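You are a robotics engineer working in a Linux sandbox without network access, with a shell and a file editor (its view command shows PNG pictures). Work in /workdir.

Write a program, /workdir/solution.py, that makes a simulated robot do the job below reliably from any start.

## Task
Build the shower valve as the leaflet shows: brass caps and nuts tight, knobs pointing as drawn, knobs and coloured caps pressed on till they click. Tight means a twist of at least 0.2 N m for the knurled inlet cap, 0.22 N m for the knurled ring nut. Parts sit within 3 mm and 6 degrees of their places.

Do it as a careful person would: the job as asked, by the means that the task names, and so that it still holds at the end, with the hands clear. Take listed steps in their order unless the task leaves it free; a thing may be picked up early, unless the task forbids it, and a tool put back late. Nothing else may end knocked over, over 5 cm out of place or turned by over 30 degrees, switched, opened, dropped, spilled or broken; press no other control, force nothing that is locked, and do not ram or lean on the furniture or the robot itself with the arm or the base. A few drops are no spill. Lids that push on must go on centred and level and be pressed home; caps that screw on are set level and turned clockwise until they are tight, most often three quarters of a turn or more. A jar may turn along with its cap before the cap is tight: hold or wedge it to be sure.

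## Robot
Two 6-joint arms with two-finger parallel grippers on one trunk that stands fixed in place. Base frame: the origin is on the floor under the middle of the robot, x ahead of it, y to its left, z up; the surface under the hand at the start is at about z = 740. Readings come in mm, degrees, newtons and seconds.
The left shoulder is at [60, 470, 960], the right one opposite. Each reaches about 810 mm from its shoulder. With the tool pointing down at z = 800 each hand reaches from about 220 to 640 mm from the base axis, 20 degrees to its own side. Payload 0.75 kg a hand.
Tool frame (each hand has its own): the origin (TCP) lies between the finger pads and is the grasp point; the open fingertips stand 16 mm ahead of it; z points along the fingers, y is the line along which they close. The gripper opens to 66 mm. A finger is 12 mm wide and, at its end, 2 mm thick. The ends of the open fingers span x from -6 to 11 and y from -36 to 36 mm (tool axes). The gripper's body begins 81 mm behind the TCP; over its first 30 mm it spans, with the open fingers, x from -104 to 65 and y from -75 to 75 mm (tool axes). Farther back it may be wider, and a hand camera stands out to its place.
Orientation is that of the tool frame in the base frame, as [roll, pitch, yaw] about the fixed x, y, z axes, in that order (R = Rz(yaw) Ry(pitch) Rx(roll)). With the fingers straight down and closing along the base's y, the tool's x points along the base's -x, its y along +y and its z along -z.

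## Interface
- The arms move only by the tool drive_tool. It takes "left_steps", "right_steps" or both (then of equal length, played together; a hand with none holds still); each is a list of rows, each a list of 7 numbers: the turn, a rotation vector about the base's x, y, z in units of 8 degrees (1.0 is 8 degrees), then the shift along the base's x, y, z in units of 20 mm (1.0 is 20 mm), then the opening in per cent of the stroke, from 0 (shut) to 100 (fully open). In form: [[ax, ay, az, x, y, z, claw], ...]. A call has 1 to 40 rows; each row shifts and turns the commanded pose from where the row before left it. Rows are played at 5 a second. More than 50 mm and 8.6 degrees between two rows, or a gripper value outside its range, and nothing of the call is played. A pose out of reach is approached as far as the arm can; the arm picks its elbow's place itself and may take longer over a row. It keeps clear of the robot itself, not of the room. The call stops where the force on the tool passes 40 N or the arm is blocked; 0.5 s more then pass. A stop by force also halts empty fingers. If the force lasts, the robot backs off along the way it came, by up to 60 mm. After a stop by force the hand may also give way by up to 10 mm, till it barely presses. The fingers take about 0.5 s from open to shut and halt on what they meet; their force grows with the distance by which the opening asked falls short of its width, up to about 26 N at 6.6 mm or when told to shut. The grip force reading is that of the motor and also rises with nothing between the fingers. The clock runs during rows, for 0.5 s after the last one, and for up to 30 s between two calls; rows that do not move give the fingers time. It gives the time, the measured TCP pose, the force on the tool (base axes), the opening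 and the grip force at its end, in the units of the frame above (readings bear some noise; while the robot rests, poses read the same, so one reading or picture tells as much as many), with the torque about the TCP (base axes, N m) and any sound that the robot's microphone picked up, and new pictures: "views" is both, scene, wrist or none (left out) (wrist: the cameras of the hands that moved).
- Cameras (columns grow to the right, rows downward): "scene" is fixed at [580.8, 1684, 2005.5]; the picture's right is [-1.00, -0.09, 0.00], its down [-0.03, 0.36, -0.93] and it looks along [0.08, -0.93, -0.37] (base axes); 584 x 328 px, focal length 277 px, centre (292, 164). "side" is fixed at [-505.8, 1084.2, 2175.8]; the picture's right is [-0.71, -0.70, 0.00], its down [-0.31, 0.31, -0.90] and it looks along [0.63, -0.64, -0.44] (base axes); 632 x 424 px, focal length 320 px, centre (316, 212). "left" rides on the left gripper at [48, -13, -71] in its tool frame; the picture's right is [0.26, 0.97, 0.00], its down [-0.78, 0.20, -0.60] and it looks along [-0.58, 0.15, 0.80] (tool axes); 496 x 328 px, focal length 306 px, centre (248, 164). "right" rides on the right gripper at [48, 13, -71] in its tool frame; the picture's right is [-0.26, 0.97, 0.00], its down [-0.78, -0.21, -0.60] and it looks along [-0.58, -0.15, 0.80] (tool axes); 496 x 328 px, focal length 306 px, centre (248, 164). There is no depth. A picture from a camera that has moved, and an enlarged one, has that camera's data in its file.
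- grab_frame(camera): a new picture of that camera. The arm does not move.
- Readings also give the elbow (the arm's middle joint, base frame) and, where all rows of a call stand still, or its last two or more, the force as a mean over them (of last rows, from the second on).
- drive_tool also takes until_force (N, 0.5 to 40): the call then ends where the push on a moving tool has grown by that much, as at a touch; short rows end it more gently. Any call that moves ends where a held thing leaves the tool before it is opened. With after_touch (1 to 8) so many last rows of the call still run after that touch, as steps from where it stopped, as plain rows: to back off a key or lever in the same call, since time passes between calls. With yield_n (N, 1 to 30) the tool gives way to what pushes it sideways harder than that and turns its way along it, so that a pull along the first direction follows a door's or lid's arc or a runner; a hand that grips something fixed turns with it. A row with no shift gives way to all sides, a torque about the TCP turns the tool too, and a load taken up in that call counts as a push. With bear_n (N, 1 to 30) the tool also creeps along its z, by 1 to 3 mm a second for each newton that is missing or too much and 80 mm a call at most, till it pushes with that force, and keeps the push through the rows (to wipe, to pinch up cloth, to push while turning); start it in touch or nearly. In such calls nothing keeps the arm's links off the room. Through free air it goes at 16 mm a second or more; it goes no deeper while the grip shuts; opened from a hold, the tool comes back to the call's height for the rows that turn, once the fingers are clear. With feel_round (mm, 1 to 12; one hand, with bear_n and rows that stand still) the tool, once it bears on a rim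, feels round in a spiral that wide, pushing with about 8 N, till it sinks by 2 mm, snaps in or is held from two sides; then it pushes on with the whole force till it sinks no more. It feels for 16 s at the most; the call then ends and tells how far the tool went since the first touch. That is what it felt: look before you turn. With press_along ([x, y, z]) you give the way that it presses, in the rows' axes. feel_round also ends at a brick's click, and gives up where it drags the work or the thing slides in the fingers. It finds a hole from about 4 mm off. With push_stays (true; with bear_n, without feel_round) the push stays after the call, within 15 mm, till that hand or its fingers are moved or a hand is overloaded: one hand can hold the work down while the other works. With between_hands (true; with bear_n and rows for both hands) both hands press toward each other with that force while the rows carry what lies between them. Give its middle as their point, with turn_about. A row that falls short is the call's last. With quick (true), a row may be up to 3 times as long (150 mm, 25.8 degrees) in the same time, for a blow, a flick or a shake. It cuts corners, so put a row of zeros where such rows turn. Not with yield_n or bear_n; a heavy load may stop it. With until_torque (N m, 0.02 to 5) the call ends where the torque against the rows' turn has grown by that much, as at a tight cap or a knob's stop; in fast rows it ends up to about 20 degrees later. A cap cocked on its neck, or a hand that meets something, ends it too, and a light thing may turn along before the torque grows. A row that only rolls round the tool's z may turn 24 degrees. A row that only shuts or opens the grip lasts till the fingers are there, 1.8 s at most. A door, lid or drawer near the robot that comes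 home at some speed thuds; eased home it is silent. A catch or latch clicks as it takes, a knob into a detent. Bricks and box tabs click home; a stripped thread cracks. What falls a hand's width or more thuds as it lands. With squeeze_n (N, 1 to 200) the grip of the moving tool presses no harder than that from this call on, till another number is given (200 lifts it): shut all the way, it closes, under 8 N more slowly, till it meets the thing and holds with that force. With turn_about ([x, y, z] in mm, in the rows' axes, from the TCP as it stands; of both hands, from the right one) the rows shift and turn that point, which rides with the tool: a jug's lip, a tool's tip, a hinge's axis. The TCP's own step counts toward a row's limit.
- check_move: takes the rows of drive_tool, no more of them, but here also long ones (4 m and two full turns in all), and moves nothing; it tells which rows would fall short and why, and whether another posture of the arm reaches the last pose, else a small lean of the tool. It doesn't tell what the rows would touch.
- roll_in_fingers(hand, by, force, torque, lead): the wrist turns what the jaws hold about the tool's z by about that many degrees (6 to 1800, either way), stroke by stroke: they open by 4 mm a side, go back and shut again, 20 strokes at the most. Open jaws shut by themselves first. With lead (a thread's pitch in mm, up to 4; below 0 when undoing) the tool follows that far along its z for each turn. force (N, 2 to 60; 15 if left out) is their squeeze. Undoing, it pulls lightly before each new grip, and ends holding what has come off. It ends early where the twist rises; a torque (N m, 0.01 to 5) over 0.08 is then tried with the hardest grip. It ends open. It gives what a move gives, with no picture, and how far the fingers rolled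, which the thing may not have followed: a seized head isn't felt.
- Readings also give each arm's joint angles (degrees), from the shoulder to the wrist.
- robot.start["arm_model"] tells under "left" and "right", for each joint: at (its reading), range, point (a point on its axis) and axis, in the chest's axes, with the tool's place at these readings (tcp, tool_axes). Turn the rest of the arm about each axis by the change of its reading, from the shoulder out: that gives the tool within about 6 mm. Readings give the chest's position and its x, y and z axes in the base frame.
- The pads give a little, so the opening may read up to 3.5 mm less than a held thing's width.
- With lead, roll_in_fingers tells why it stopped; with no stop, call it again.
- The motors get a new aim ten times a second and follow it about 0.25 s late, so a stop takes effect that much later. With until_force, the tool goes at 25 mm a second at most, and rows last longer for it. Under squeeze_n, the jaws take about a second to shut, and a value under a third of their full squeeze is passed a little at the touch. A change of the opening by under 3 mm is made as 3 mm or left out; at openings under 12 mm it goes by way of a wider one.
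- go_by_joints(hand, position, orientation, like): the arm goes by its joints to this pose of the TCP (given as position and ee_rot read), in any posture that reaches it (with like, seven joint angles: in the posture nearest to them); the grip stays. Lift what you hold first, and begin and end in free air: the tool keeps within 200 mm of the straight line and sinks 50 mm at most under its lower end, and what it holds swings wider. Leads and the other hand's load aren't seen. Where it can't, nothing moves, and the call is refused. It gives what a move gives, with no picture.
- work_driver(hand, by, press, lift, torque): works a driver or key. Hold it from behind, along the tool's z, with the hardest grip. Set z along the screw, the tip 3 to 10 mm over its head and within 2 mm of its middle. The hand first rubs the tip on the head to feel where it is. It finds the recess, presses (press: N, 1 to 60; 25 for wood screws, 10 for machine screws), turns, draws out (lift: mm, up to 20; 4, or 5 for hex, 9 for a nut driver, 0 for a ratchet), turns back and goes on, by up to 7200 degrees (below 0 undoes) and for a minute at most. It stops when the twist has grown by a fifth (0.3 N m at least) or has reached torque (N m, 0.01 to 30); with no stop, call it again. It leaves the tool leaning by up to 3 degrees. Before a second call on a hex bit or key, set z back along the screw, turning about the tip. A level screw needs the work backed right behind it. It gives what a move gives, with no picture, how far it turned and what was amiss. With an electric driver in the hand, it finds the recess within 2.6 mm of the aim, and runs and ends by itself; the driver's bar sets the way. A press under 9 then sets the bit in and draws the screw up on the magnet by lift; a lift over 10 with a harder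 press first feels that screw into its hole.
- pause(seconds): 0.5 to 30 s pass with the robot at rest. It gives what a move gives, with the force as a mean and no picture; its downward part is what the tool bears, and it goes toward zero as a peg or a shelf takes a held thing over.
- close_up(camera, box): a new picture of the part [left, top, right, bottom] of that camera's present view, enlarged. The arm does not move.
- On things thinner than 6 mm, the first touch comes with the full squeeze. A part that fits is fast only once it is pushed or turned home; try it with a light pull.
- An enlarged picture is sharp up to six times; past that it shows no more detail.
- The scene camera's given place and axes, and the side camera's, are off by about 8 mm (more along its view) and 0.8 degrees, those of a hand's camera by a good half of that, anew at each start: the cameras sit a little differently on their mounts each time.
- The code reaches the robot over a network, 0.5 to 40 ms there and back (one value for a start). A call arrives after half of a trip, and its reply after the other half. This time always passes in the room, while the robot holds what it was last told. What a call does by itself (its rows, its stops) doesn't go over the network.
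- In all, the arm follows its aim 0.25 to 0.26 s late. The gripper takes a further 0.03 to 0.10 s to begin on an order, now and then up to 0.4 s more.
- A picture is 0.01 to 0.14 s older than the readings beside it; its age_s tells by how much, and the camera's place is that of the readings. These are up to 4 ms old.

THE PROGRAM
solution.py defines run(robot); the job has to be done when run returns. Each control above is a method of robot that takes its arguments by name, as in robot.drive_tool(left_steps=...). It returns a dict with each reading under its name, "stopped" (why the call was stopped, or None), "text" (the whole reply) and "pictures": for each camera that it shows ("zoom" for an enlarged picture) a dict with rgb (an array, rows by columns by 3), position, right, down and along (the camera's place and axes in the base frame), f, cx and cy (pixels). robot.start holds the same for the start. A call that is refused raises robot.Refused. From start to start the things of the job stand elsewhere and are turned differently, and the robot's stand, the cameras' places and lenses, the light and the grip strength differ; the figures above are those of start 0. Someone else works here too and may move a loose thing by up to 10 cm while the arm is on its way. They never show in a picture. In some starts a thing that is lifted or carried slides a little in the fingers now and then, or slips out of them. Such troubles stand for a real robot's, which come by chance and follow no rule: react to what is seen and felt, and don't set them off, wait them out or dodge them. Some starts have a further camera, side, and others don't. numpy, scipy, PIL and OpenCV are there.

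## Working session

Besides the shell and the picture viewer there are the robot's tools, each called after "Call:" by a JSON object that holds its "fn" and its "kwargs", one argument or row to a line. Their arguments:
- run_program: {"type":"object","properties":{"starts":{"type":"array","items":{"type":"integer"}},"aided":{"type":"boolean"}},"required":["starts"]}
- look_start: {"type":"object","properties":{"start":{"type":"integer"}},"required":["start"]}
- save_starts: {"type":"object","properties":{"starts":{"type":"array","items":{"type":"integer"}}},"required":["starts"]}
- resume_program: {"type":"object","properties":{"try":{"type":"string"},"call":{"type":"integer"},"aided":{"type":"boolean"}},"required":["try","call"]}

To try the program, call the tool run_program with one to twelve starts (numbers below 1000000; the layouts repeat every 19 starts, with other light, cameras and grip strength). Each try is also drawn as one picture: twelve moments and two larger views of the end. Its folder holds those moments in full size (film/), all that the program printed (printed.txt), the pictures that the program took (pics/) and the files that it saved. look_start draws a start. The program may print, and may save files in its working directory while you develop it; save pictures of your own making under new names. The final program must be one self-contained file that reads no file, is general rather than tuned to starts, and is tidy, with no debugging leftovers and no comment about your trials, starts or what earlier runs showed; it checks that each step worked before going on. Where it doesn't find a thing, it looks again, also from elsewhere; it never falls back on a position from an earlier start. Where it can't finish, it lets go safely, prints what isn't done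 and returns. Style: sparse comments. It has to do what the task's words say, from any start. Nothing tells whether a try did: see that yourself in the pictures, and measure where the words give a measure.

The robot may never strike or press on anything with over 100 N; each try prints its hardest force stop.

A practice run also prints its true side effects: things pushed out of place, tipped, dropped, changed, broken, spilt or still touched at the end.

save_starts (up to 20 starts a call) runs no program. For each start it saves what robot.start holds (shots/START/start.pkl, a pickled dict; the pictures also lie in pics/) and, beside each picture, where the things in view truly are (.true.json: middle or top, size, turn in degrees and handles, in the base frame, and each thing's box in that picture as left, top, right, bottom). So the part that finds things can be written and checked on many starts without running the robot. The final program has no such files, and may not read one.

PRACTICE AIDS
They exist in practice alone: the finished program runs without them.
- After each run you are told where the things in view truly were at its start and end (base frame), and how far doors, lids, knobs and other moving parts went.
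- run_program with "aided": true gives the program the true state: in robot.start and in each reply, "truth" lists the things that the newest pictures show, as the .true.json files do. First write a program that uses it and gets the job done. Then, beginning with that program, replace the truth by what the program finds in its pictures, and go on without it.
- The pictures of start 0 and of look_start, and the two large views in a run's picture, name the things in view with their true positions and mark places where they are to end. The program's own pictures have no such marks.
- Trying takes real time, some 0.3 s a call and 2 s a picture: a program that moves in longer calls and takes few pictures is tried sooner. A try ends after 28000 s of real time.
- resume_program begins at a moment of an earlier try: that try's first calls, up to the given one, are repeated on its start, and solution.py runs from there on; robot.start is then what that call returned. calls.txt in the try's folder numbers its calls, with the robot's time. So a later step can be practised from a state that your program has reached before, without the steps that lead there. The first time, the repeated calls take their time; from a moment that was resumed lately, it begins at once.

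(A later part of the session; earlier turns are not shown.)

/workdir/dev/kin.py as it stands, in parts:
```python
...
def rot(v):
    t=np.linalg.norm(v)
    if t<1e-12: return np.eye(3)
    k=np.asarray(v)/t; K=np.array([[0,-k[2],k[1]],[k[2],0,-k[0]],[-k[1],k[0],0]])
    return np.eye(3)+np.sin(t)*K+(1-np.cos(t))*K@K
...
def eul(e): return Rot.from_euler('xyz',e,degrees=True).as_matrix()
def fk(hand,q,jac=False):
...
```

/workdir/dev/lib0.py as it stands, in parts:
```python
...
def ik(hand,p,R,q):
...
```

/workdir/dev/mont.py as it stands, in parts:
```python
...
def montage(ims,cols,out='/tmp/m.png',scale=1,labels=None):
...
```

```bash
cd /workdir; cat dev/kin.py; cat dev/lib0.py; cat solution.py
```

```text
import numpy as np
from scipy.spatial.transform import Rotation as Rot
J=[0,1,3,4,5,6]
def rot(v):
    t=np.linalg.norm(v)
    if t<1e-12: return np.eye(3)
    k=np.asarray(v)/t; K=np.array([[0,-k[2],k[1]],[k[2],0,-k[0]],[-k[1],k[0],0]])
    return np.eye(3)+np.sin(t)*K+(1-np.cos(t))*K@K
def rvec(R): return Rot.from_matrix(R).as_rotvec()
def eul(e): return Rot.from_euler('xyz',e,degrees=True).as_matrix()
def fk(hand,q,jac=False):
    s=-1 if hand=='left' else 1
    q=np.radians(q); ez=np.array([0,0,1.]); ey=np.array([0,1.,0]); ex=np.array([1.,0,0])
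    p=np.array([60,-470.*s,960]); P=[p];A=[s*ez]
    R=rot(s*q[0]*ez); P.append(p);A.append(R@ey)
    R=R@rot(q[1]*ey); p=p+R@np.array([60,0,300.])*0.9997; P.append(p);A.append(R@ey)
    R=R@rot((q[2]-np.pi/2)*ey); p=p+R@np.array([300.,0,0]); P.append(p);A.append(s*R@ex)
    R=R@rot(s*q[3]*ex); P.append(p);A.append(R@ey)
    R=R@rot(q[4]*ey); P.append(p);A.append(s*R@ex)
    R=R@rot(s*q[5]*ex); p=p+R@np.array([199.7,0,0]); R=R@np.array([[0,0,1],[0,1,0],[-1,0,0.]]).T.T
    R=R@np.diag([-1,-1,1.])@np.diag([-1,-1,1.])
    if jac: return p,R,np.array([np.r_[np.cross(a,p-o),a] for a,o in zip(A,P)]).T
    return p,R
import numpy as np, pickle, time
from kin import *
np.set_printoptions(precision=2,suppress=True,linewidth=200)
DOWN=np.diag([-1.,1,-1])
def Rz(d): return rot(np.radians([0,0,d]))
def Ry(d): return rot(np.radians([0,d,0]))
def Rx(d): return rot(np.radians([d,0,0]))
def ik(hand,p,R,q):
    q=np.array(q,float)
    for _ in range(60):
        pp,RR,Jm=fk(hand,q,True)
        e=np.r_[p-pp,200*rvec(R@RR.T)]; Jm[3:]*=200
        if np.abs(e).max()<1e-3: break
        dq=np.degrees(np.linalg.solve(Jm.T@Jm+4*np.eye(6),Jm.T@e))
        q+=dq*min(1,20/np.abs(dq).max())
    return q
LOG=[]
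class Arm:
    def __init__(s,robot,hand):
        s.robot=robot;s.h=hand;s.read(robot.start);s.cp=s.p.copy();s.cR=s.R.copy();s.claw=100
    def read(s,r):
        h=s.h;s.r=r;s.p=np.array(r[h+'_position']);s.R=eul(r[h+'_ee_rot']);s.q=np.array(r[h+'_joint angles'])[J]
        s.F=np.array(r[h+'_force']);s.T=np.array(r[h+'_torque']);s.w=r[h+'_gripper_width']
    def rows(s,p=None,R=None,claw=None,step=30,ang=7,n=1):
        p=s.cp if p is None else np.array(p,float);R=s.cR if R is None else R
        if claw is not None:s.claw=claw
        rv=np.degrees(rvec(R@s.cR.T));d=p-s.cp
        n=max(n,int(max(np.linalg.norm(d)/step,np.linalg.norm(rv)/ang))+1)
        s.cp=p.copy();s.cR=R.copy()
        return [[*map(float,rv/n/8),*map(float,d/n/20),s.claw]]*n
    def run(s,rows,**k):
        r=s.robot.drive_tool(**{s.h+'_steps':rows},**k);s.read(r)
        s.qc=ik(s.h,s.cp,s.cR,s.q)
        LOG.append(dict(h=s.h,q=s.q,qc=s.qc,p=s.p,R=s.R,cp=s.cp.copy(),cR=s.cR.copy(),F=s.F,T=s.T,t=r['t'],stopped=r['stopped'],text=r['text'],truth=r.get('truth'),pics=r.get('pictures'),w=s.w))
        if r['stopped']: print('STOP',r['stopped'])
        return r
    def move(s,p=None,R=None,claw=None,step=30,ang=7,n=1,hold=0,**k):
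        rows=s.rows(p,R,claw,step,ang,n)+[[0]*6+[s.claw]]*hold
        return s.run(rows,**k)
    def show(s,tag=''):
        print(tag,f"t={s.r['t']:.1f}",'dp',s.p-s.cp,'dq',s.q-s.qc,'F',s.F,'T',s.T)
def save(n='log.pkl'): pickle.dump(LOG,open(n,'wb'))
def proj(c,P):
    d=np.asarray(P,float)-c['position'];z=d@np.array(c['along'])
    return np.stack([c['cx']+c['f']*(d@np.array(c['right']))/z,c['cy']+c['f']*(d@np.array(c['down']))/z],-1)
def snap(a,box=None):
    r=a.robot.close_up(camera=a.h,box=[float(x) for x in box]) if box is not None else a.robot.grab_frame(camera=a.h)
    c=r['pictures']['zoom' if box is not None else a.h]
    LOG.append(dict(h=a.h,q=a.q,p=a.p,R=a.R,pic=c,truth=r.get('truth'),zoom=box is not None,w=a.w))
    return c
def zoom_at(a,c,P,w):
    u=proj(c,P);h=w*328/496
    x=np.clip(u[0]-w/2,0,496-w);y=np.clip(u[1]-h/2,0,328-h)
    return snap(a,[x,y,x+w,y+h])
CAM={'left':(np.array([48,-13,-71.5]),np.array([[0.255,0.967,0],[-0.776,0.205,-0.596],[-0.5766,0.152,0.8028]]).T),'right':(np.array([48,13,-71.]),np.array([[-0.257,0.9664,0],[-0.7756,-0.206,-0.5965],[-0.5764,-0.1535,0.8025]]).T)}
def viewpose(h,P,yaw,pitch,dist,uv=(248,130)):
    R=Rz(yaw)@Ry(pitch)@DOWN;d=CAM[h][1]@np.array([(uv[0]-248)/306.4,(uv[1]-164)/306.4,1]);d/=np.linalg.norm(d)
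    return np.array(P)-R@(d*dist+CAM[h][0]),R
import sys,os; sys.path.insert(0,'/workdir/dev')
from lib0 import *
def run(robot):
    a=Arm(robot,'left');b=Arm(robot,'right')
    b.move([250,-380,950],DOWN)
    P=np.array([365,123,775.])
    def shot(arm,z=True):
        c=snap(arm)
        if z:
            zoom_at(arm,c,P+[37,-15,10],150);zoom_at(arm,c,P+[-37,15,10],150)
    def look(arm,yaw,pitch,dist,uv=(248,60),roll=0):
        p,R=viewpose(arm.h,P,yaw,pitch,dist,uv)
        if roll: R2=Rx(roll)@R;p=P+Rx(roll)@(p-P);R=R2
        q=ik(arm.h,p,R,arm.q)
        if np.linalg.norm(fk(arm.h,q)[0]-p)>1 or q[2]<25 or abs(q[5])>170 or q[1]>68: print('skip',yaw,pitch,dist);return
        arm.move(p,R,hold=1);shot(arm)
    for yaw,pitch,dist in [(-130,0,240),(-130,-25,240),(-100,0,240),(-100,15,220),(-100,-20,260),(-70,0,260),(-70,0,190),(-40,0,240),(-40,-25,240),(0,0,240),(0,15,240),(30,0,240),(50,-15,240),(70,0,240),(70,0,190),(100,0,220),(120,0,240),(120,15,240)]:
        look(a,yaw,pitch,dist)
    look(a,60,0,240,roll=15);look(a,60,0,240,roll=-15);look(a,-90,0,240,roll=15);look(a,-90,0,240,roll=-15)
    p,R=viewpose('left',P,-100,0,220,(248,60))
    for d,r in [((30,0,0),0),((-30,0,0),0),((0,30,0),0),((0,-30,0),0),((0,0,30),0),((0,0,-25),0),((0,0,0),15),((0,0,0),-15)]:
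        a.move(p+d,Rz(r)@R);a.move(p,R,hold=1);shot(a)
    for w in (75,50,25,0):
        a.move(claw=w,hold=3);snap(a);snap(a,[120,40,380,212])
    a.move(claw=100,hold=3);snap(a);snap(a,[120,40,380,212])
    a.move([300,400,950],DOWN)
    for yaw,pitch,dist in [(0,0,260),(30,0,260),(60,0,260),(90,0,260),(60,-20,260),(90,-20,260),(110,-10,260),(40,-20,300),(60,0,220)]:
        look(b,yaw,pitch,dist,(248,130))
    for w in (75,50,25,0,100):
        b.move(claw=w,hold=3);snap(b);snap(b,[120,40,380,212])
    save()
```

```bash
cd /workdir; cat dev/fit.py; cat dev/geo_body.py; cat dev/geo_finger.py; cat dev/mont.py
```

```text
import numpy as np,cv2
from kin import *
class View:
    def __init__(s,c):
        s.rgb=c['rgb'];s.f=c['f'];s.c=np.array([c['cx'],c['cy']],float);s.p=np.array(c['position'],float)
        R=np.array([c['right'],c['down'],c['along']],float).T;u,_,vt=np.linalg.svd(R);s.R=u@vt
        lab=cv2.cvtColor(s.rgb.astype(np.float32)/255,cv2.COLOR_RGB2Lab);s.lab=cv2.GaussianBlur(lab,(0,0),0.8)
        s.mask=None
    def px(s,X): return s.c+s.f*X[...,:2]/X[...,2:]
def sample(img,u):
    u=(u-0.5).astype(np.float32)
    return cv2.remap(img,u[...,0],u[...,1],cv2.INTER_LINEAR,borderMode=cv2.BORDER_REPLICATE)
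def circle(x,y,z,r,n=None,a0=0,a1=360):
    n=n or 48;a=np.radians(a0+(a1-a0)*(np.arange(n)+.5)/n)
    return np.c_[x+r*np.cos(a),y+r*np.sin(a),np.full(n,z),-np.sin(a),np.cos(a),0*a]
def seg(a,b,n):
    a=np.array(a,float);b=np.array(b,float);t=(np.arange(n)+.5)/n
    return np.c_[a+t[:,None]*(b-a),np.tile((b-a)/np.linalg.norm(b-a),(n,1))]
def sil(x,y,z0,z1,r,eye,n=8):
    d=eye[:2]-(x,y);D=np.linalg.norm(d);a=np.arctan2(d[1],d[0]);b=np.arccos(min(1,r/D))
    return np.vstack([seg((x+r*np.cos(k),y+r*np.sin(k),z0),(x+r*np.cos(k),y+r*np.sin(k),z1),n) for k in (a-b,a+b)])
def hidden(P,eye,tubes,boxes,e=0.25):
    D=eye-P;D=np.where(np.abs(D)<1e-6,1e-6,D);h=np.zeros(len(P),bool)
    for x,y,z0,z1,ri,ro in tubes:
        ta,tb=np.sort([(z0+e-P[:,2])/D[:,2],(z1-e-P[:,2])/D[:,2]],0);ta=np.maximum(ta,0);tb=np.minimum(tb,1)
        o=P[:,:2]-(x,y);d=D[:,:2];r=lambda t:np.linalg.norm(o+d*t[:,None],axis=1)
        tm=np.clip(-(o*d).sum(1)/(d*d).sum(1),ta,np.maximum(ta,tb))
        h|=(tb>ta)&(r(tm)<ro-e)&(np.maximum(r(ta),r(tb))>(ri+e if ri else -1))
    for lo,hi in boxes:
        t=np.sort([(np.array(lo)+e-P)/D,(np.array(hi)-e-P)/D],0)
        h|=np.minimum(t[1].min(1),1)>np.maximum(t[0].max(1),0)
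    return h
def search(v,X,T,rad,sig=None):
    u=v.px(X);t=v.px(X+0.01*T)-u;t/=np.linalg.norm(t,axis=1,keepdims=True)+1e-12;n=t[:,::-1]*[1,-1]
    s=np.arange(-rad-1,rad+1.01,0.5)
    pr=sum(sample(v.lab,u[:,None]+n[:,None]*s[:,None]+k*t[:,None]) for k in(-2,-1,0,1,2))/5
    g=np.linalg.norm(pr[:,4:]-pr[:,:-4],axis=2);s=s[2:-2]
    pk=(g[:,1:-1]>=g[:,2:])&(g[:,1:-1]>=g[:,:-2])
    sc=np.minimum(g[:,1:-1],20)*pk*np.exp(-0.5*(s[1:-1]/(sig or rad*0.6))**2)
    k=sc.argmax(1)+1;i=np.arange(len(k));a,b,c=g[i,k-1],g[i,k],g[i,k+1]
    off=s[k]+0.25*(a-c)/np.minimum(a-2*b+c,-1e-6)*(sc.max(1)>0)
    w=np.clip((b-2)/6,0,1)*(sc.max(1)>0)
    ins=(u>3).all(1)&(u<(493,325)).all(1)
    if v.mask is not None: ins&=sample(v.mask,u[:,None])[:,0]==0
    return u+n*off[:,None],n,w*ins
def draw(v,X,k=2,col=(0,255,255),img=None,w=None):
    img=cv2.resize(v.rgb,None,fx=k,fy=k,interpolation=cv2.INTER_CUBIC) if img is None else img
    for i,p in enumerate(v.px(X)*k-0.5):
        if abs(p).max()<3000: cv2.circle(img,tuple(np.round(p*8).astype(int)),8,col if w is None or w[i]>0.3 else (255,0,255),-1,cv2.LINE_AA,3)
    return img
def ridges(v,blur):
    if not hasattr(v,'_r'):
        gx=cv2.Sobel(v.lab,-1,1,0)/8;gy=cv2.Sobel(v.lab,-1,0,1)/8
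        xx,xy,yy=(gx*gx).sum(2),(gx*gy).sum(2),(gy*gy).sum(2)
        ang=0.5*np.arctan2(2*xy,xx-yy);m=np.sqrt(0.5*(xx+yy+np.hypot(xx-yy,2*xy)))
        Y,X=np.indices(m.shape,dtype=np.float32);c,s=np.cos(ang),np.sin(ang)
        top=(m>=cv2.remap(m,X+c,Y+s,1))&(m>=cv2.remap(m,X-c,Y-s,1))
        e=top*np.clip((m-0.7)/2.5,0,1)
        if v.mask is not None:e=e*(v.mask==0)
        v._r={0:np.float32([e*np.cos(ang-k*np.pi/12)**16 for k in range(12)])}
    if blur not in v._r:
        m=np.tanh(np.float32([cv2.GaussianBlur(e,(0,0),blur) for e in v._r[0]])*blur*3.5)
        v._r[blur]=m-0.7*m.mean(0)
    return v._r[blur]
def escore(v,X,T,blur):
    u=v.px(X);t=T[...,:2]*X[...,2:]-X[...,:2]*T[...,2:]
    k=np.round(np.arctan2(t[...,0],-t[...,1])*12/np.pi).astype(int)%12
    i=u.astype(int);ok=(u[...,0]>=0)&(u[...,0]<496)&(u[...,1]>=0)&(u[...,1]<328)
    return (ridges(v,blur)[k,np.clip(i[...,1],0,327),np.clip(i[...,0],0,495)]*ok).sum(-1)
def cem(v,E,R,t,sd,blurs,n=300,rng=np.random.default_rng(0)):
    mu=np.zeros(6);C=np.diag(np.square(sd));E=E.astype(np.float32)
    for b in blurs:
        x=rng.multivariate_normal(mu,C,n);x[0]=mu;Rs=(Rot.from_rotvec(x[:,3:]).as_matrix()@R).transpose(0,2,1).astype(np.float32)
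        s=escore(v,E[:,:3]@Rs+(t+x[:,None,:3]).astype(np.float32),E[:,3:]@Rs,b)
        top=x[np.argsort(-s)[:n//10]];d=top-mu;C=0.2*C+0.8*d.T@d/len(d);mu=top.mean(0)
    return rot(mu[3:])@R,t+mu[:3],s.max()
from fit import *
import pickle,sys
from mont import montage
np.set_printoptions(precision=2,suppress=True,linewidth=200)
G=dict(py=44,pz=5,dx=90,dy=-32,dr=5.6,sx=38,sz=60,sro=16.6,src=16.5,srb=19.2,szb=51,rT=13.5,rF=10.7,ix=102,iz=40,iro=10,iri=7.3,izb=27,irb=13.2,bx=72,by=24,bz=36,pnx=69,pny=20,pnz=49,pnr=3,f=1.0,k=0.0)
def model(g,eye):
    E=[];T=[];Bx=[((-125,-g['py'],0),(125,g['py'],g['pz'])),((-g['bx'],-g['by'],0),(g['bx'],g['by'],g['bz'])),((-125,-10,0),(125,10,25)),((27,0,8),(49,54,29))]
    c=[(-125,-g['py']),(125,-g['py']),(125,g['py']),(-125,g['py'])]
    for i in range(4): E.append(seg((*c[i],g['pz']),(*c[(i+1)%4],g['pz']),[60,24][i%2]))
    for s in(-1,1):
        E.append(circle(s*g['dx'],g['dy'],g['pz'],g['dr'],24))
        ri=g['rT'] if s<0 else g['rF'];x=s*g['sx']
        E+=[circle(x,0,g['sz'],g['src'],40,-70,250),circle(x,0,g['sz'],ri+0.7,40,-70,250),sil(x,0,g['szb'],g['sz']-1,g['sro'],eye),sil(x,0,g['bz'],g['szb']-1,g['srb'],eye),circle(x,0,g['bz'],g['srb']),circle(x,0,g['szb']-1,g['srb'])]
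        T+=[(x,0,30,g['sz'],ri+1,g['src']),(x,0,30,g['sz']-1,ri,g['sro']),(x,0,30,g['szb']-1,ri,g['srb'])]
        x=s*g['ix'];E+=[circle(x,0,g['iz'],g['iri']+0.7,32),circle(x,0,g['iz']-0.7,g['iro'],32),sil(x,0,g['izb'],g['iz'],g['iro'],eye),circle(x,0,g['izb'],g['irb'])];T+=[(x,0,3,g['iz']-.7,g['iri'],g['iro']),(x,0,3,g['izb'],g['iri'],g['irb'])]
        for x,y in((s*g['pnx'],0),(0,s*g['pny'])):
            E+=[circle(x,y,g['pnz'],g['pnr'],12),sil(x,y,g['bz'],g['pnz'],g['pnr'],eye,5),circle(x,y,g['bz'],g['pnr'],12)];T.append((x,y,30,g['pnz'],0,g['pnr']))
    return np.vstack(E),T,Bx
def chroma(v):
    l=np.log(cv2.GaussianBlur(v.rgb.astype(np.float32),(0,0),0.8)+8);return l[...,0]-l[...,1],l[...,2]-l[...,1],l[...,1]
def fmask(v):
    m=cv2.morphologyEx((v.rgb.max(2)<75).astype(np.uint8),cv2.MORPH_OPEN,np.ones((7,7)));a,b,_=chroma(v);m&=b>-0.6
    return cv2.dilate(cv2.morphologyEx(m,cv2.MORPH_OPEN,np.ones((7,7))),np.ones((9,9))).astype(np.float32)
def coarse(v,R,t):
    a,b,l=chroma(v);ok=1-v.mask
    maps=[np.tanh((-b-0.62)*8)*ok,np.tanh((b+0.25)*10)*ok*(a>-0.02),np.tanh((a-0.5)*8)*ok*6,np.tanh((b-0.15)*8)*ok*6]
    eye=-R.T@t;_,T,B=model(G,eye)
    g=lambda x0,x1,y0,y1,z,s=3:np.array([(x,y,z) for x in np.arange(x0,x1+.1,s) for y in np.arange(y0,y1+.1,s)])
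    P=[np.vstack([g(-76,76,-25,25,36),g(-125,-76,-9,9,25),g(76,125,-9,9,25),g(28,48,25,54,28),g(-52,-24,-14,14,60),g(24,52,-14,14,60),g(-76,76,-25,-25,5),g(-76,76,25,25,5),g(-76,76,-25,-25,20),g(-76,76,25,25,20)]),g(-124,124,-44,44,5.1),g(-95,-88,-35,-28,5.1,2),g(88,95,-35,-28,5.1,2)]
    P[1:]=[p[~hidden(p,eye,T,B)] for p in P[1:]];best=(-1e9,)
    for yaw in np.arange(-8,8.1,2):
        Rn=R@rot([0,0,np.radians(yaw)]);D=np.array([(x,y,0) for x in np.arange(-24,25,2) for y in np.arange(-24,25,2)])@R.T
        sc=0
        for m,p in zip(maps,P):
            if len(p):
                u=v.px(p@Rn.T+t+D[:,None]);sc=sc+(sample(m.astype(np.float32),u)*((u>0)&(u<(496,328))).all(2)).sum(1)
        if sc.max()>best[0]:best=(sc.max(),Rn,t+D[sc.argmax()])
    return best[1:]
def proj(v,X,g):
    n=X[:,:2]/X[:,2:];return v.c+v.f*g['f']*n*(1+g['k']*(n**2).sum(1,keepdims=True))
def station(vs,R,t,g,rad,K=()):
    eye=-R.T@t;E,T,B=model(g,eye);vis=~hidden(E[:,:3],eye,T,B);E=E[vis];X=E[:,:3]@R.T+t
    gs=[dict(g,**{k:g[k]+1e-3}) for k in K];Xs=[model(h,eye)[0][vis,:3]@R.T+t for h in gs]
    A=[];r=[];W=[]
    for v in vs:
        f0=v.f;v.f*=g['f'];u,n,w=search(v,X,E[:,3:]@R.T,np.clip(rad*v.f/t[2],2,14));v.f=f0
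        u0=proj(v,X,g);e=((u-u0)*n).sum(1)
        dn=np.c_[n,-(n*X[:,:2]).sum(1)/X[:,2]]*v.f/X[:,2:]
        A.append(np.c_[dn,np.cross(X-t,dn),np.array([((proj(v,x,h)-u0)*n).sum(1)*1e3 for x,h in zip(Xs,gs)]).reshape(len(K),len(X)).T]);r.append(e)
        s=max(0.5,rad*v.f/t[2]/3);W.append(w/(1+(e/s)**2)**1.5/s**2)
    return np.vstack(A),np.concatenate(r),np.concatenate(W)
def solve(vs,R,t,g,rads):
    for rad in rads:
        A,r,W=station(vs,R,t,g,rad);d=np.linalg.solve(A.T@(A*W[:,None])+np.diag([.05]*3+[1000]*3),A.T@(W*r));t=t+d[:3];R=rot(d[3:])@R
    return R,t
if __name__=='__main__':
    L=[l for l in pickle.load(open('../runs/008_start13/log.pkl','rb')) if 'pic' in l]
    Rb=rot([0,0,np.radians(158)]);pb=np.array([365,123,740])-Rb@[0,5.5,0]
    S=[]
    for i in list(range(0,90,3))+list(range(100,112,3)):
        vs=[View(L[j]['pic']) for j in(i,i+1,i+2)]
        for v in vs:v.mask=fmask(v)
        v=vs[0];R,t=coarse(v,v.R.T@Rb,v.R.T@(pb-v.p));eye=-R.T@t;E,T,B=model(G,eye);E=E[~hidden(E[:,:3],eye,T,B)][::2]
        R,t,sc=max((cem(v,E,R,t,[3,3,6,.03,.03,.02],[4,4,3,3,2,2,2,1.3,1.3,1.3,1,1,1]) for _ in range(2)),key=lambda r:r[2]);print(int(sc),end=' ')
        R,t=solve(vs,R,t,G,[1,1,1,.7]);S.append([vs,R,t,L[i]])
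    K=[k for k in G if k not in('bx','by','pz','f','k')]
    for rad in [1.5,1.5,1,1,.7,.7,.7,.5,.5,.5]:
        if rad==.5:K=[k for k in G if k not in('bx','by','pz','k')]
        H=np.eye(len(K));b=np.zeros(len(K))
        for s in S:
            s[1:3]=solve(s[0],s[1],s[2],G,[rad]);A,r,W=station(s[0],s[1],s[2],G,rad,K);M=A.T@(A*W[:,None]);y=A.T@(W*r);C=M[6:,:6]@np.linalg.inv(M[:6,:6]);H+=M[6:,6:]-C@M[:6,6:];b+=y[6:]-C@y[:6]
        for k,d in zip(K,np.linalg.solve(H,b)):G[k]+=d
    print({k:round(float(v),3) for k,v in G.items()})
    pickle.dump((G,[(s[1],s[2],s[3]) for s in S]),open('/tmp/S.pkl','wb'))
    ims=[]
    for i,j in ((0,0),(1,1),(13,2),(31,1)):
        vs,R,t,_=S[i];eye=-R.T@t;E,T,B=model(G,eye);E=E[~hidden(E[:,:3],eye,T,B)];vs[j].f*=G['f'];ims.append(draw(vs[j],E[:,:3]@R.T+t))
    montage(ims,2)
from fit import *
from lib0 import CAM
import pickle
from mont import montage
from scipy.optimize import least_squares
np.set_printoptions(precision=2,suppress=True,linewidth=200)
for h in CAM:
    u,_,vt=np.linalg.svd(CAM[h][1]);CAM[h]=(CAM[h][0],u@vt)
def lines(g,w):
    out=[]
    for s in(-1,1):
        m=np.array([1,s,1]);o=np.array([0,s*w/2,0])
        out+=[(np.array([g[0],0,16])*m+o,np.array([g[1],g[2],-24])*m+o,.08,1),(np.array([g[0],0,16])*m+o,np.array([g[3],0,16])*m+o,.15,.75),(np.array([g[3],g[4],16])*m+o,np.array([g[5],g[6],-24])*m+o,.08,1)]
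    return out
def pts(g,w): return np.vstack([seg(a+(b-a)*t0,a+(b-a)*t1,n) for (a,b,t0,t1),n in zip(lines(g,w),[24,8,24]*2)])
def pose(h,x):
    R=rot(np.radians(x[3:]))@CAM[h][1];return R.T,-R.T@(CAM[h][0]+x[:3])
g=np.array([-3.5,-16,0,8.5,2,17,12.]);D=[]
L=[l for l in pickle.load(open('../runs/008_start13/log.pkl','rb')) if 'pic' in l]
print([l['w'] for l in L[90:100:2]])
for s in range(19):
    st=pickle.load(open(f'../shots/{s}/start.pkl','rb'))
    for h in CAM:
        v=View(st['pictures'][h]);vs=[(v,65.9)]
        if s==13: vs+=[(View(L[i]['pic']),L[i]['w']) for i in([90,92,98,99] if h=='left' else [112,114,120,121])]
        for u,_ in vs: u.lab=np.dstack([np.clip(u.lab[...,0],20,45)]*3)
        best=None
        for k in range(3):
            R,t=pose(h,np.zeros(6));E=pts(g,65.9);R,t,sc=cem(v,E,R,t,[4,4,4,.008,.008,.008],[8,8,6,6,4,4,3,3,2,2],150)
            if best is None or sc>best[2]:best=R,t,sc
        R,t,_=best;D.append([s,h,vs,np.r_[-R.T@t-CAM[h][0],np.degrees(rvec(R.T@CAM[h][1].T))]])
for rad in (10,8,6,4,3,2,2):
    C=[]
    for s,h,vs,x in D:
        R,t=pose(h,x);c=[]
        for v,w in vs:
            E=pts(g,w);c.append(search(v,E[:,:3]@R.T+t,E[:,3:]@R.T,rad*v.f/306))
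        C.append(c)
    def res1(k,g,x):
        s,h,vs,_=D[k];R,t=pose(h,x);r=[]
        for (v,w),(u,n,wt) in zip(vs,C[k]): r.append(((v.px(pts(g,w)[:,:3]@R.T+t)-u)*n).sum(1)*wt/(rad/4*v.f/306))
        r=np.concatenate(r);return np.r_[np.sign(r)*np.sqrt(np.log1p(r*r)),x[:3]/3,x[3:]/.35]
    for it in range(3):
        H=np.eye(7)*1e-2;b=np.zeros(7);keep=[]
        for k,d in enumerate(D):
            r=res1(k,g,d[3]);A=np.array([(res1(k,g+e[6:],d[3]+e[:6])-r)*1e3 for e in np.eye(13)*1e-3]).T;M=A.T@A;y=-A.T@r;Mi=np.linalg.inv(M[:6,:6]);H+=M[6:,6:]-M[6:,:6]@Mi@M[:6,6:];b+=y[6:]-M[6:,:6]@Mi@y[:6];keep.append((Mi,M[:6,6:],y[:6]))
        dg=np.linalg.solve(H,b);g=g+dg
        for d,(Mi,M,y) in zip(D,keep): d[3]=d[3]+Mi@(y-M@dg)
print(g)
X=np.array([d[3] for d in D]);print(X[::2].mean(0),X[1::2].mean(0),X.std(0),X[26],X[27],X[0],X[1])
ims=[]
for k,j in((26,0),(26,2),(26,4),(27,4),(0,0),(3,0)):
    s,h,vs,x=D[k];R,t=pose(h,x);v,w=vs[j];v.rgb=np.uint8(255*(v.rgb/255)**.6);ims.append(draw(v,pts(g,w)[:,:3]@R.T+t,k=1.3))
montage(ims,3)
import sys,pickle,numpy as np,cv2
def montage(ims,cols,out='/tmp/m.png',scale=1,labels=None):
    ims=[cv2.resize(np.ascontiguousarray(i),None,fx=scale,fy=scale,interpolation=cv2.INTER_AREA if scale<1 else cv2.INTER_LINEAR) if scale!=1 else np.ascontiguousarray(i) for i in ims]
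    h=max(i.shape[0] for i in ims);w=max(i.shape[1] for i in ims);rows=-(-len(ims)//cols)
    W=np.zeros((h*rows,w*cols,3),np.uint8)
    for k,i in enumerate(ims):
        if i.ndim==2:i=np.dstack([i]*3)
        W[k//cols*h:k//cols*h+i.shape[0],k%cols*w:k%cols*w+i.shape[1]]=i
        if labels: cv2.putText(W,str(labels[k]),(k%cols*w+3,k//cols*h+14),0,0.5,(0,255,255),1)
    cv2.imwrite(out,W[...,::-1])
if __name__=='__main__':
    import glob
    run=sorted(glob.glob(f'/workdir/runs/{sys.argv[1]}*'))[-1]
    fs=sorted(glob.glob(run+'/pics/*.png'));fs=[f for f in fs if not f.split('/')[-1].startswith('000')]
    sel=eval(sys.argv[2]) if len(sys.argv)>2 else range(len(fs))
    print(len(fs)); sel=[i for i in sel if i<len(fs)]
    montage([cv2.imread(fs[i])[...,::-1] for i in sel],int(sys.argv[3]) if len(sys.argv)>3 else 4,scale=float(sys.argv[4]) if len(sys.argv)>4 else 1,labels=[f"{i}:{fs[i].split('/')[-1][:-4]}" for i in sel])
```

```bash
cd /workdir; ls runs/007_start0 runs/007_start0/pics | head -80; cat shots/0/pics/000_scene.true.json | head -c 5000
```

```text
runs/007_start0:
calls.txt
film
film.png
log.pkl
pics
printed.txt
solution.py

runs/007_start0/pics:
000_left.json
000_left.png
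000_right.json
000_right.png
000_scene.json
000_scene.png
000_side.json
000_side.png
003_left.json
003_left.png
004_zoom.json
004_zoom.png
007_left.json
007_left.png
008_zoom.json
008_zoom.png
010_left.json
010_left.png
011_zoom.json
011_zoom.png
013_left.json
013_left.png
014_zoom.json
014_zoom.png
017_left.json
017_left.png
018_zoom.json
018_zoom.png
020_left.json
020_left.png
021_zoom.json
021_zoom.png
023_left.json
023_left.png
024_zoom.json
024_zoom.png
027_left.json
027_left.png
028_zoom.json
028_zoom.png
030_left.json
030_left.png
031_zoom.json
031_zoom.png
033_left.json
033_left.png
034_zoom.json
034_zoom.png
037_left.json
037_left.png
038_zoom.json
038_zoom.png
040_left.json
040_left.png
041_zoom.json
041_zoom.png
043_left.json
043_left.png
044_zoom.json
044_zoom.png
047_left.json
047_left.png
048_zoom.json
048_zoom.png
050_left.json
050_left.png
051_zoom.json
051_zoom.png
053_left.json
053_left.png
{"time_s": 0.0, "things": [{"name": "shower valve body", "centre": [539.0, 18.0, 770.0], "size": [250.0, 99.0, 60.0], "yaw": -92.0, "tilt": 0, "foot_top_z": [740.0, 800.0], "box": [313, 230, 327, 256]}, {"name": "check valve insert", "centre": [612.0, 268.0, 760.0], "size": [14.0, 14.0, 24.0], "yaw": -109.0, "tilt": 0, "foot_top_z": [748.0, 772.0]}, {"name": "chrome sleeve", "centre": [545.0, -147.0, 768.0], "size": [45.0, 45.0, 45.0], "yaw": -163.0, "tilt": 15, "foot_top_z": [739.0, 797.0], "box": [316, 223, 322, 232]}, {"name": "chrome sleeve", "centre": [495.0, -403.0, 770.0], "size": [45.0, 45.0, 45.0], "yaw": -62.0, "tilt": 0, "foot_top_z": [748.0, 793.0], "box": [322, 207, 328, 214]}, {"name": "thermostat cartridge", "centre": [494.0, 434.0, 780.0], "size": [34.0, 34.0, 65.0], "yaw": -14.0, "tilt": 0, "foot_top_z": [748.0, 813.0], "box": [325, 280, 330, 290]},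 {"name": "flow cartridge", "centre": [569.0, 376.0, 780.0], "size": [34.0, 34.0, 65.0], "yaw": -69.0, "tilt": 0, "foot_top_z": [748.0, 813.0], "box": [312, 271, 318, 281]}, {"name": "stop ring", "centre": [586.0, 438.0, 753.0], "size": [23.0, 23.0, 10.0], "yaw": 95.0, "tilt": 0, "foot_top_z": [748.0, 758.0]}, {"name": "cover plate", "centre": [573.0, -285.0, 760.0], "size": [156.0, 60.0, 8.0], "yaw": -90.0, "tilt": 0, "foot_top_z": [756.0, 764.0], "box": [312, 213, 319, 224]}, {"name": "knurled inlet cap", "centre": [551.0, 187.0, 756.0], "size": [27.0, 27.0, 24.0], "yaw": 146.0, "tilt": 20, "foot_top_z": [738.0, 773.0]}, {"name": "knurled ring nut", "centre": [463.0, 189.0, 753.0], "size": [40.0, 40.0, 16.0], "yaw": -31.0, "tilt": 16, "foot_top_z": [738.0, 768.0]}, {"name": "knurled ring nut", "centre": [375.0, 443.0, 756.0], "size": [40.0, 40.0, 16.0], "yaw": 85.0, "tilt": 0, "foot_top_z": [748.0, 764.0], "box": [345, 287, 352, 294]}, {"name": "lever knob", "centre": [386.0, -305.0, 764.0], "size": [41.0, 63.0, 32.0], "yaw": -125.0, "tilt": 0, "foot_top_z": [748.0, 780.0]}, {"name": "valve parts board", "centre": [480.0, 325.0, 744.0], "size": [250.0, 270.0, 8.0], "yaw": -90.0, "tilt": 0, "foot_top_z": [740.0, 748.0], "box": [306, 260, 354, 294]}, {"name": "valve trim board", "centre": [483.0, -285.0, 748.0], "size": [250.0, 270.0, 16.0], "yaw": -90.0, "tilt": 0, "foot_top_z": [740.0, 756.0], "box": [310, 212, 341, 230]}, {"name": "green plug", "centre": [674.0, 399.0, 754.0], "size": [13.0, 13.0, 48.0], "yaw": -90.0, "tilt": 90, "foot_top_z": [748.0, 761.0]}, {"name": "green plug", "centre": [674.0, 357.0, 754.0], "size": [13.0, 13.0, 48.0], "yaw": -90.0, "tilt": 90, "foot_top_z": [748.0, 761.0]}]}
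```

View /workdir/start0/pics/000_side.png

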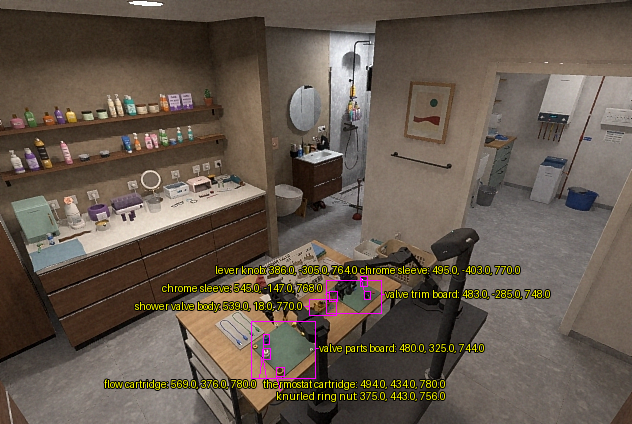

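```bash
cd /workdir; export OPENBLAS_NUM_THREADS=1; python3 - <<'E'
import sys,pickle; sys.path.insert(0,'dev')
from mont import montage
L=[l for l in pickle.load(open('runs/007_start0/log.pkl','rb')) if 'pic' in l]
Z=[(i,l) for i,l in enumerate(L) if l['zoom']]
print(len(L),len(Z))
montage([l['pic']['rgb'] for i,l in Z][:30],6,scale=0.6,labels=[i for i,l in Z])
E
```

```text
58 28
```

View /tmp/m.png

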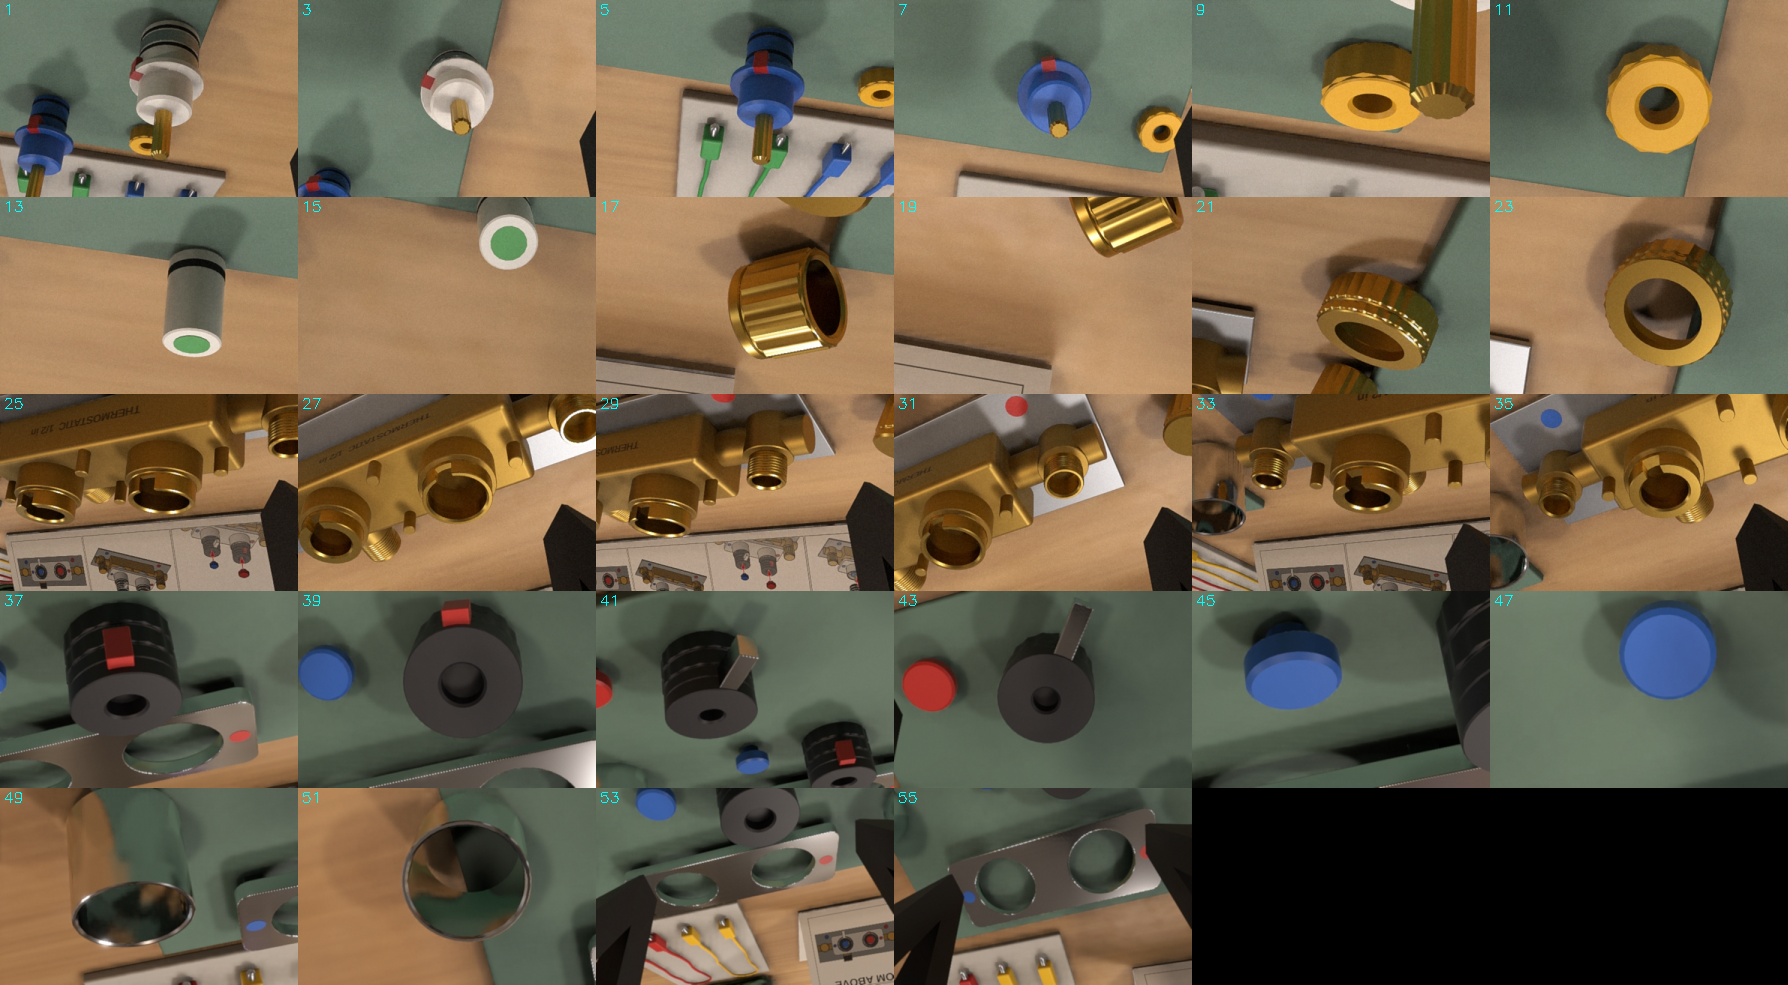

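```bash
cd /workdir/dev; export OPENBLAS_NUM_THREADS=1; python3 - <<'E'
from lib0 import *
from scipy.optimize import least_squares
L=[l for l in pickle.load(open('../runs/008_start13/log.pkl','rb')) if 'qc' in l and l['h']=='left']
st=pickle.load(open('../shots/13/start.pkl','rb'))
print(st['left_position'],st['left_ee_rot'],st['left_joint angles'],st['left_force'],st['left_torque'])
R0=eul(st['left_ee_rot'])
def data(x):
    D=[];T=[];G=[]
    for l in L:
        q=l['q'];p,R,Jm=fk('left',q,True);qr=ik('left',l['p'],l['R'],q)
        qc=ik('left',l['cp']+x[:3],l['cR']@rot(np.radians(x[3:6])),q)
        D.append(qc-qr);T.append(Jm.T@np.r_[l['F']/1000,l['T']]);G.append(Jm[2]/1000)
    return np.array(D),np.array(T),np.array(G)
def res(x,show=False):
    D,T,G=data(x);r=[]
    for j in range(6):
        A=np.c_[T[:,j],G[:,j],np.ones(len(D))] if j in(1,2,3,4) else np.c_[T[:,j],np.ones(len(D))]
        c=np.linalg.lstsq(A,D[:,j],rcond=None)[0];e=D[:,j]-A@c;r.append(e)
        if show:print(j,c,'kp',57.3/c[0],'sd',D[:,j].std(),e.std())
    return np.r_[np.concatenate(r),x*0.01]
x=least_squares(res,np.zeros(6),diff_step=None,x_scale=1,jac=lambda x:np.array([(res(x+e)-res(x-e))/.2 for e in np.eye(6)*.1]).T,max_nfev=4).x
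print(x);res(x,True)
D,T,G=data(x)
for i in range(1,40):print(L[i]['q']-L[i-1]['q'],D[i],T[i])
print(L[5]['text'])
E
```

```text
[356.8, 410.8, 1063.1] [179.8, -0.5, 179.9] [11.3, -10.3, 0.0, 100.9, -0.1, 90.1, 11.2] [-0.5, -1.6, -0.4] [0.02, 0.01, 0.02]
[ 0.77  0.51  3.52  0.29 -0.9  -0.7 ]
0 [-0.17 -0.1 ] kp -336.57339157305466 sd 0.17036158648609145 0.16472313861479473
1 [ 0.09 -6.96 -4.28] kp 620.430784149303 sd 0.9466811139424497 0.9103486251607408
2 [-0.33 -6.73 -2.21] kp -171.5645589497669 sd 0.4943875906182382 0.24235020553512238
3 [0.09 4.96 0.01] kp 673.7876501474285 sd 0.1677175727689401 0.1328717766079058
4 [ 0.16  7.04 -0.18] kp 358.7101551427558 sd 0.30503468848596055 0.21683488815786736
5 [-2.3   0.71] kp -24.874223603506955 sd 0.24341453904026422 0.23735417529764238
[-18.2   4.8   1.1  24.8   1.4 -26.9] [-0.3   0.15 -0.8   0.23  0.39  0.65] [ 0.17  0.06  0.74 -0.1   0.49  0.01]
[ 19.   -4.9   1.8 -24.7  -3.   57.2] [ 0.08 -1.95 -0.47  0.05 -0.23  0.77] [0.06 0.89 0.99 0.06 0.22 0.02]
[  8.6  11.6 -16.8 -10.5  13.8  10. ] [ 0.07  0.05 -0.91 -0.21  0.21  1.02] [-0.5   0.83  1.83 -0.01  1.04  0.  ]
[-24.7 -21.8  34.1  32.2 -26.2 -36.6] [-0.09 -2.03  0.3   0.15 -0.45  0.74] [ 0.03  0.3  -0.95  0.12 -0.69 -0.05]
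[ 17.5   5.  -15.7 -22.   13.8  58. ] [ 0.18  0.06 -0.91 -0.03  0.08  0.89] [ 0.02  0.52  1.43  0.01  0.73 -0.02]
[ 0.5  8.2  0.   0.  -8.5  0.5] [ 0.07 -0.01 -0.1   0.05 -0.31  0.75] [-0.09 -0.48 -0.23 -0.    0.11  0.  ]
[ 1.5 -3.7  0.  -0.5  5.7 31.7] [ 0.15 -2.11 -0.62 -0.06  0.09  0.88] [ 0.12 -0.23 -1.06  0.1  -0.62 -0.02]
[  4.8 -21.2  37.  -11.6 -40.   13.5] [ 0.12 -1.85  0.53 -0.37 -0.93  1.09] [ 0.28  0.04 -0.92  0.06 -0.49  0.02]
[ -2.8  21.5 -40.5  10.7  41.7  28.2] [-0.18 -0.21 -0.56  0.31 -0.25  1.03] [-0.24  0.45  1.58 -0.14  0.88 -0.03]
[ -8.   12.9 -20.1  10.2  17.9  -8.6] [-0.24 -0.03 -1.07  0.43  0.28  0.76] [0.42 0.71 1.6  0.05 0.94 0.05]
[  8.2  -8.2  15.3 -10.2 -16.   39.3] [ 0.07 -2.42  0.19 -0.04 -0.28  0.86] [-0.35 -0.3  -1.56 -0.11 -1.    0.03]
[ 10.2   5.7  -8.4 -13.9   7.4  32.7] [ 0.03 -0.   -1.   -0.18  0.27  0.7 ] [-0.33 -0.15  0.88 -0.04  0.74 -0.03]
[-10.9  -2.4   3.2  13.7  -4.7   6.2] [-0.12 -2.36  0.06  0.18 -0.33  1.08] [ 0.18  0.04 -1.34  0.03 -1.02 -0.04]
[-1.3 -0.1  8.4  0.  -9.3 -0.9] [-0.11 -1.57 -0.02  0.09 -0.28  0.82] [ 0.26 -0.23 -1.    0.13 -0.61  0.02]
[-0.2  0.  -6.2  0.3  6.6 29.5] [-0.13 -0.87 -0.68  0.01 -0.18  0.95] [ 0.79  0.58  1.37  0.29  0.74 -0.04]
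[-0.8  0.1 -4.9  0.2  4.4 19. ] [-0.15 -0.42 -0.37  0.05 -0.31  1.04] [ 0.05  0.24  1.44 -0.02  1.   -0.02]
[ -2.7 -14.9  26.4   4.1 -24.9  -4.1] [-0.12 -2.08  0.06  0.22 -0.2   0.57] [ 0.18 -0.43 -1.78  0.1  -0.98  0.01]
[ 11.   30.  -49.2 -12.5  44.4 -47.6] [ 0.2  -0.07 -1.16 -0.15  0.32  0.76] [-0.34  0.46  1.73 -0.02  1.44  0.01]
[-13.9 -28.3  46.6  20.3 -39.4 -18.5] [-0.02 -2.32  0.42  0.29 -0.72  0.52] [ 0.11  0.19 -1.17  0.13 -0.82 -0.01]
[  10.7   18.2  -31.4  -19.5   33.2 -133.7] [ 0.09 -0.27 -0.58 -0.02 -0.16  0.66] [-0.52  0.03  0.55 -0.16  0.5   0.04]
[-16.4 -22.2  39.7  23.1 -36.2 -24.6] [-0.27 -2.2   0.47  0.52 -0.76  0.2 ] [-0.11  0.15 -1.33  0.06 -0.88 -0.03]
[  6.6  13.6 -22.5 -13.8  15.5   4.1] [ 0.03  0.04 -1.16 -0.25  0.42  0.53] [-0.3   0.46  1.49 -0.12  0.88  0.02]
[ 2.6 -1.4  4.9 -0.3 -1.7  2.5] [ 0.06 -2.34  0.08 -0.01 -0.24  0.57] [-0.24 -0.44 -1.66 -0.06 -0.97 -0.  ]
[ 2.9 -3.6  5.5  0.  -2.1  2.9] [ 0.09 -2.34  0.22 -0.08 -0.31  0.62] [ 0.11  0.04 -1.28  0.09 -0.87  0.02]
[-2.6  1.3 -4.4  0.   1.5 -2.6] [-0.27 -0.08 -0.95  0.03  0.25  0.34] [0.04 0.42 1.61 0.04 0.91 0.02]
[-2.7 -1.5  4.7  0.  -1.5 -2.7] [-0.33 -2.35  0.24  0.02 -0.34  0.17] [-0.18  0.13 -1.23 -0.04 -0.87 -0.02]
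[ 2.4  1.4 -4.7  0.   1.6  2.4] [ 0.04 -0.04 -0.87  0.03  0.12  0.54] [-0.12  0.37  1.64 -0.03  0.94  0.02]
[ 2.5  4.1 -6.5  0.   2.4  2.6] [ 0.1   0.01 -1.06 -0.07  0.18  0.63] [ 0.03  0.58  1.61  0.01  0.9  -0.01]
[-2.  -1.8  5.6  0.  -2.1 -2.3] [-0.35 -2.3  -0.06 -0.02 -0.15  0.36] [-0.1   0.09 -1.42  0.03 -1.02  0.02]
[-0.1 -1.8 -2.1  0.   4.4 -0.1] [-0.31 -2.24 -1.16 -0.01  0.39  0.51] [-0.12  0.83  0.3  -0.04 -0.24 -0.02]
[ 0.   0.   2.1  0.  -4.3  0. ] [-0.29 -0.52  0.03  0.04 -0.3   0.4 ] [-0.13 -0.79 -1.08 -0.01 -0.37  0.02]
[-0.1  1.2  2.3  0.  -4.  -0.1] [-0.24  0.14 -0.08  0.02 -0.21  0.55] [ 0.34 -0.9  -0.83  0.09 -0.15 -0.01]
[ 0.   0.  -1.4  0.   3.5  0. ] [-0.22 -1.69 -0.87  0.03  0.28  0.58] [ 0.02  0.59  0.83 -0.01  0.26  0.01]
[-0.1  0.  -0.2 -0.3  0.2 14.9] [-0.11 -1.81 -0.48  0.2  -0.24  0.72] [-0.17  0.51  0.23 -0.03 -0.04  0.01]
[  0.   -0.1  -0.2   0.2   0.2 -15. ] [-0.15 -1.66 -0.52  0.06 -0.25  0.63] [0.13 0.49 0.66 0.06 0.2  0.02]
[  0.    0.   -0.2   0.2   0.3 -15.1] [-0.17 -1.48 -0.58 -0.   -0.11  0.65] [ 0.28  1.03  1.15  0.09  0.28 -0.02]
[ 0.   0.   0.   0.  -0.1 14.6] [-0.12 -1.64 -0.25 -0.09 -0.44  1.21] [ 0.11  0.71  0.38 -0.03 -0.   -0.05]
[0.  0.  0.  0.  0.  0.3] [-0.15 -1.57 -0.29 -0.04 -0.38  0.87] [ 0.26  0.24 -0.05  0.14 -0.1   0.01]
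[ 0.  -0.1  0.   0.   0.   0. ] [-0.12 -1.55 -0.29 -0.12 -0.34  0.93] [-0.36 -0.16 -0.46 -0.15 -0.19 -0.01]
t: 16.5
left_position: [347.1, 152.3, 950.3]
left_ee_rot: [-179.4, 0.2, 110.0]
left_force: [-2.7, 3.0, -1.3]
left_torque: [-0.08, -0.03, -0.02]
left_gripper_width: 66.0
left_finger_force: 0.0
left_joint angles: [47.6, 16.0, 0.0, 89.9, 0.6, 74.2, -22.7]
left_elbow: [154.0, 367.1, 1232.1]
right_position: [249.2, -379.6, 958.9]
right_ee_rot: [179.1, -0.1, 179.8]
right_force: [2.2, 0.6, -0.3]
right_torque: [0.0, -0.1, 0.01]
right_gripper_width: 66.0
right_finger_force: 0.0
right_joint angles: [24.7, -25.4, 0.0, 134.4, 0.9, 70.7, 24.6]
right_elbow: [-8.0, -501.0, 1256.9]
left joints allow a turn about the tool's z of: [150.0, -190.0]
chest position: [0.1, -0.2, 960.0]
chest axes: [[1.0, 0.0, 0.0], [0.0, 1.0, 0.0], [0.0, 0.0, 1.0]]
head pan, tilt: [16.3, 59.6]
```

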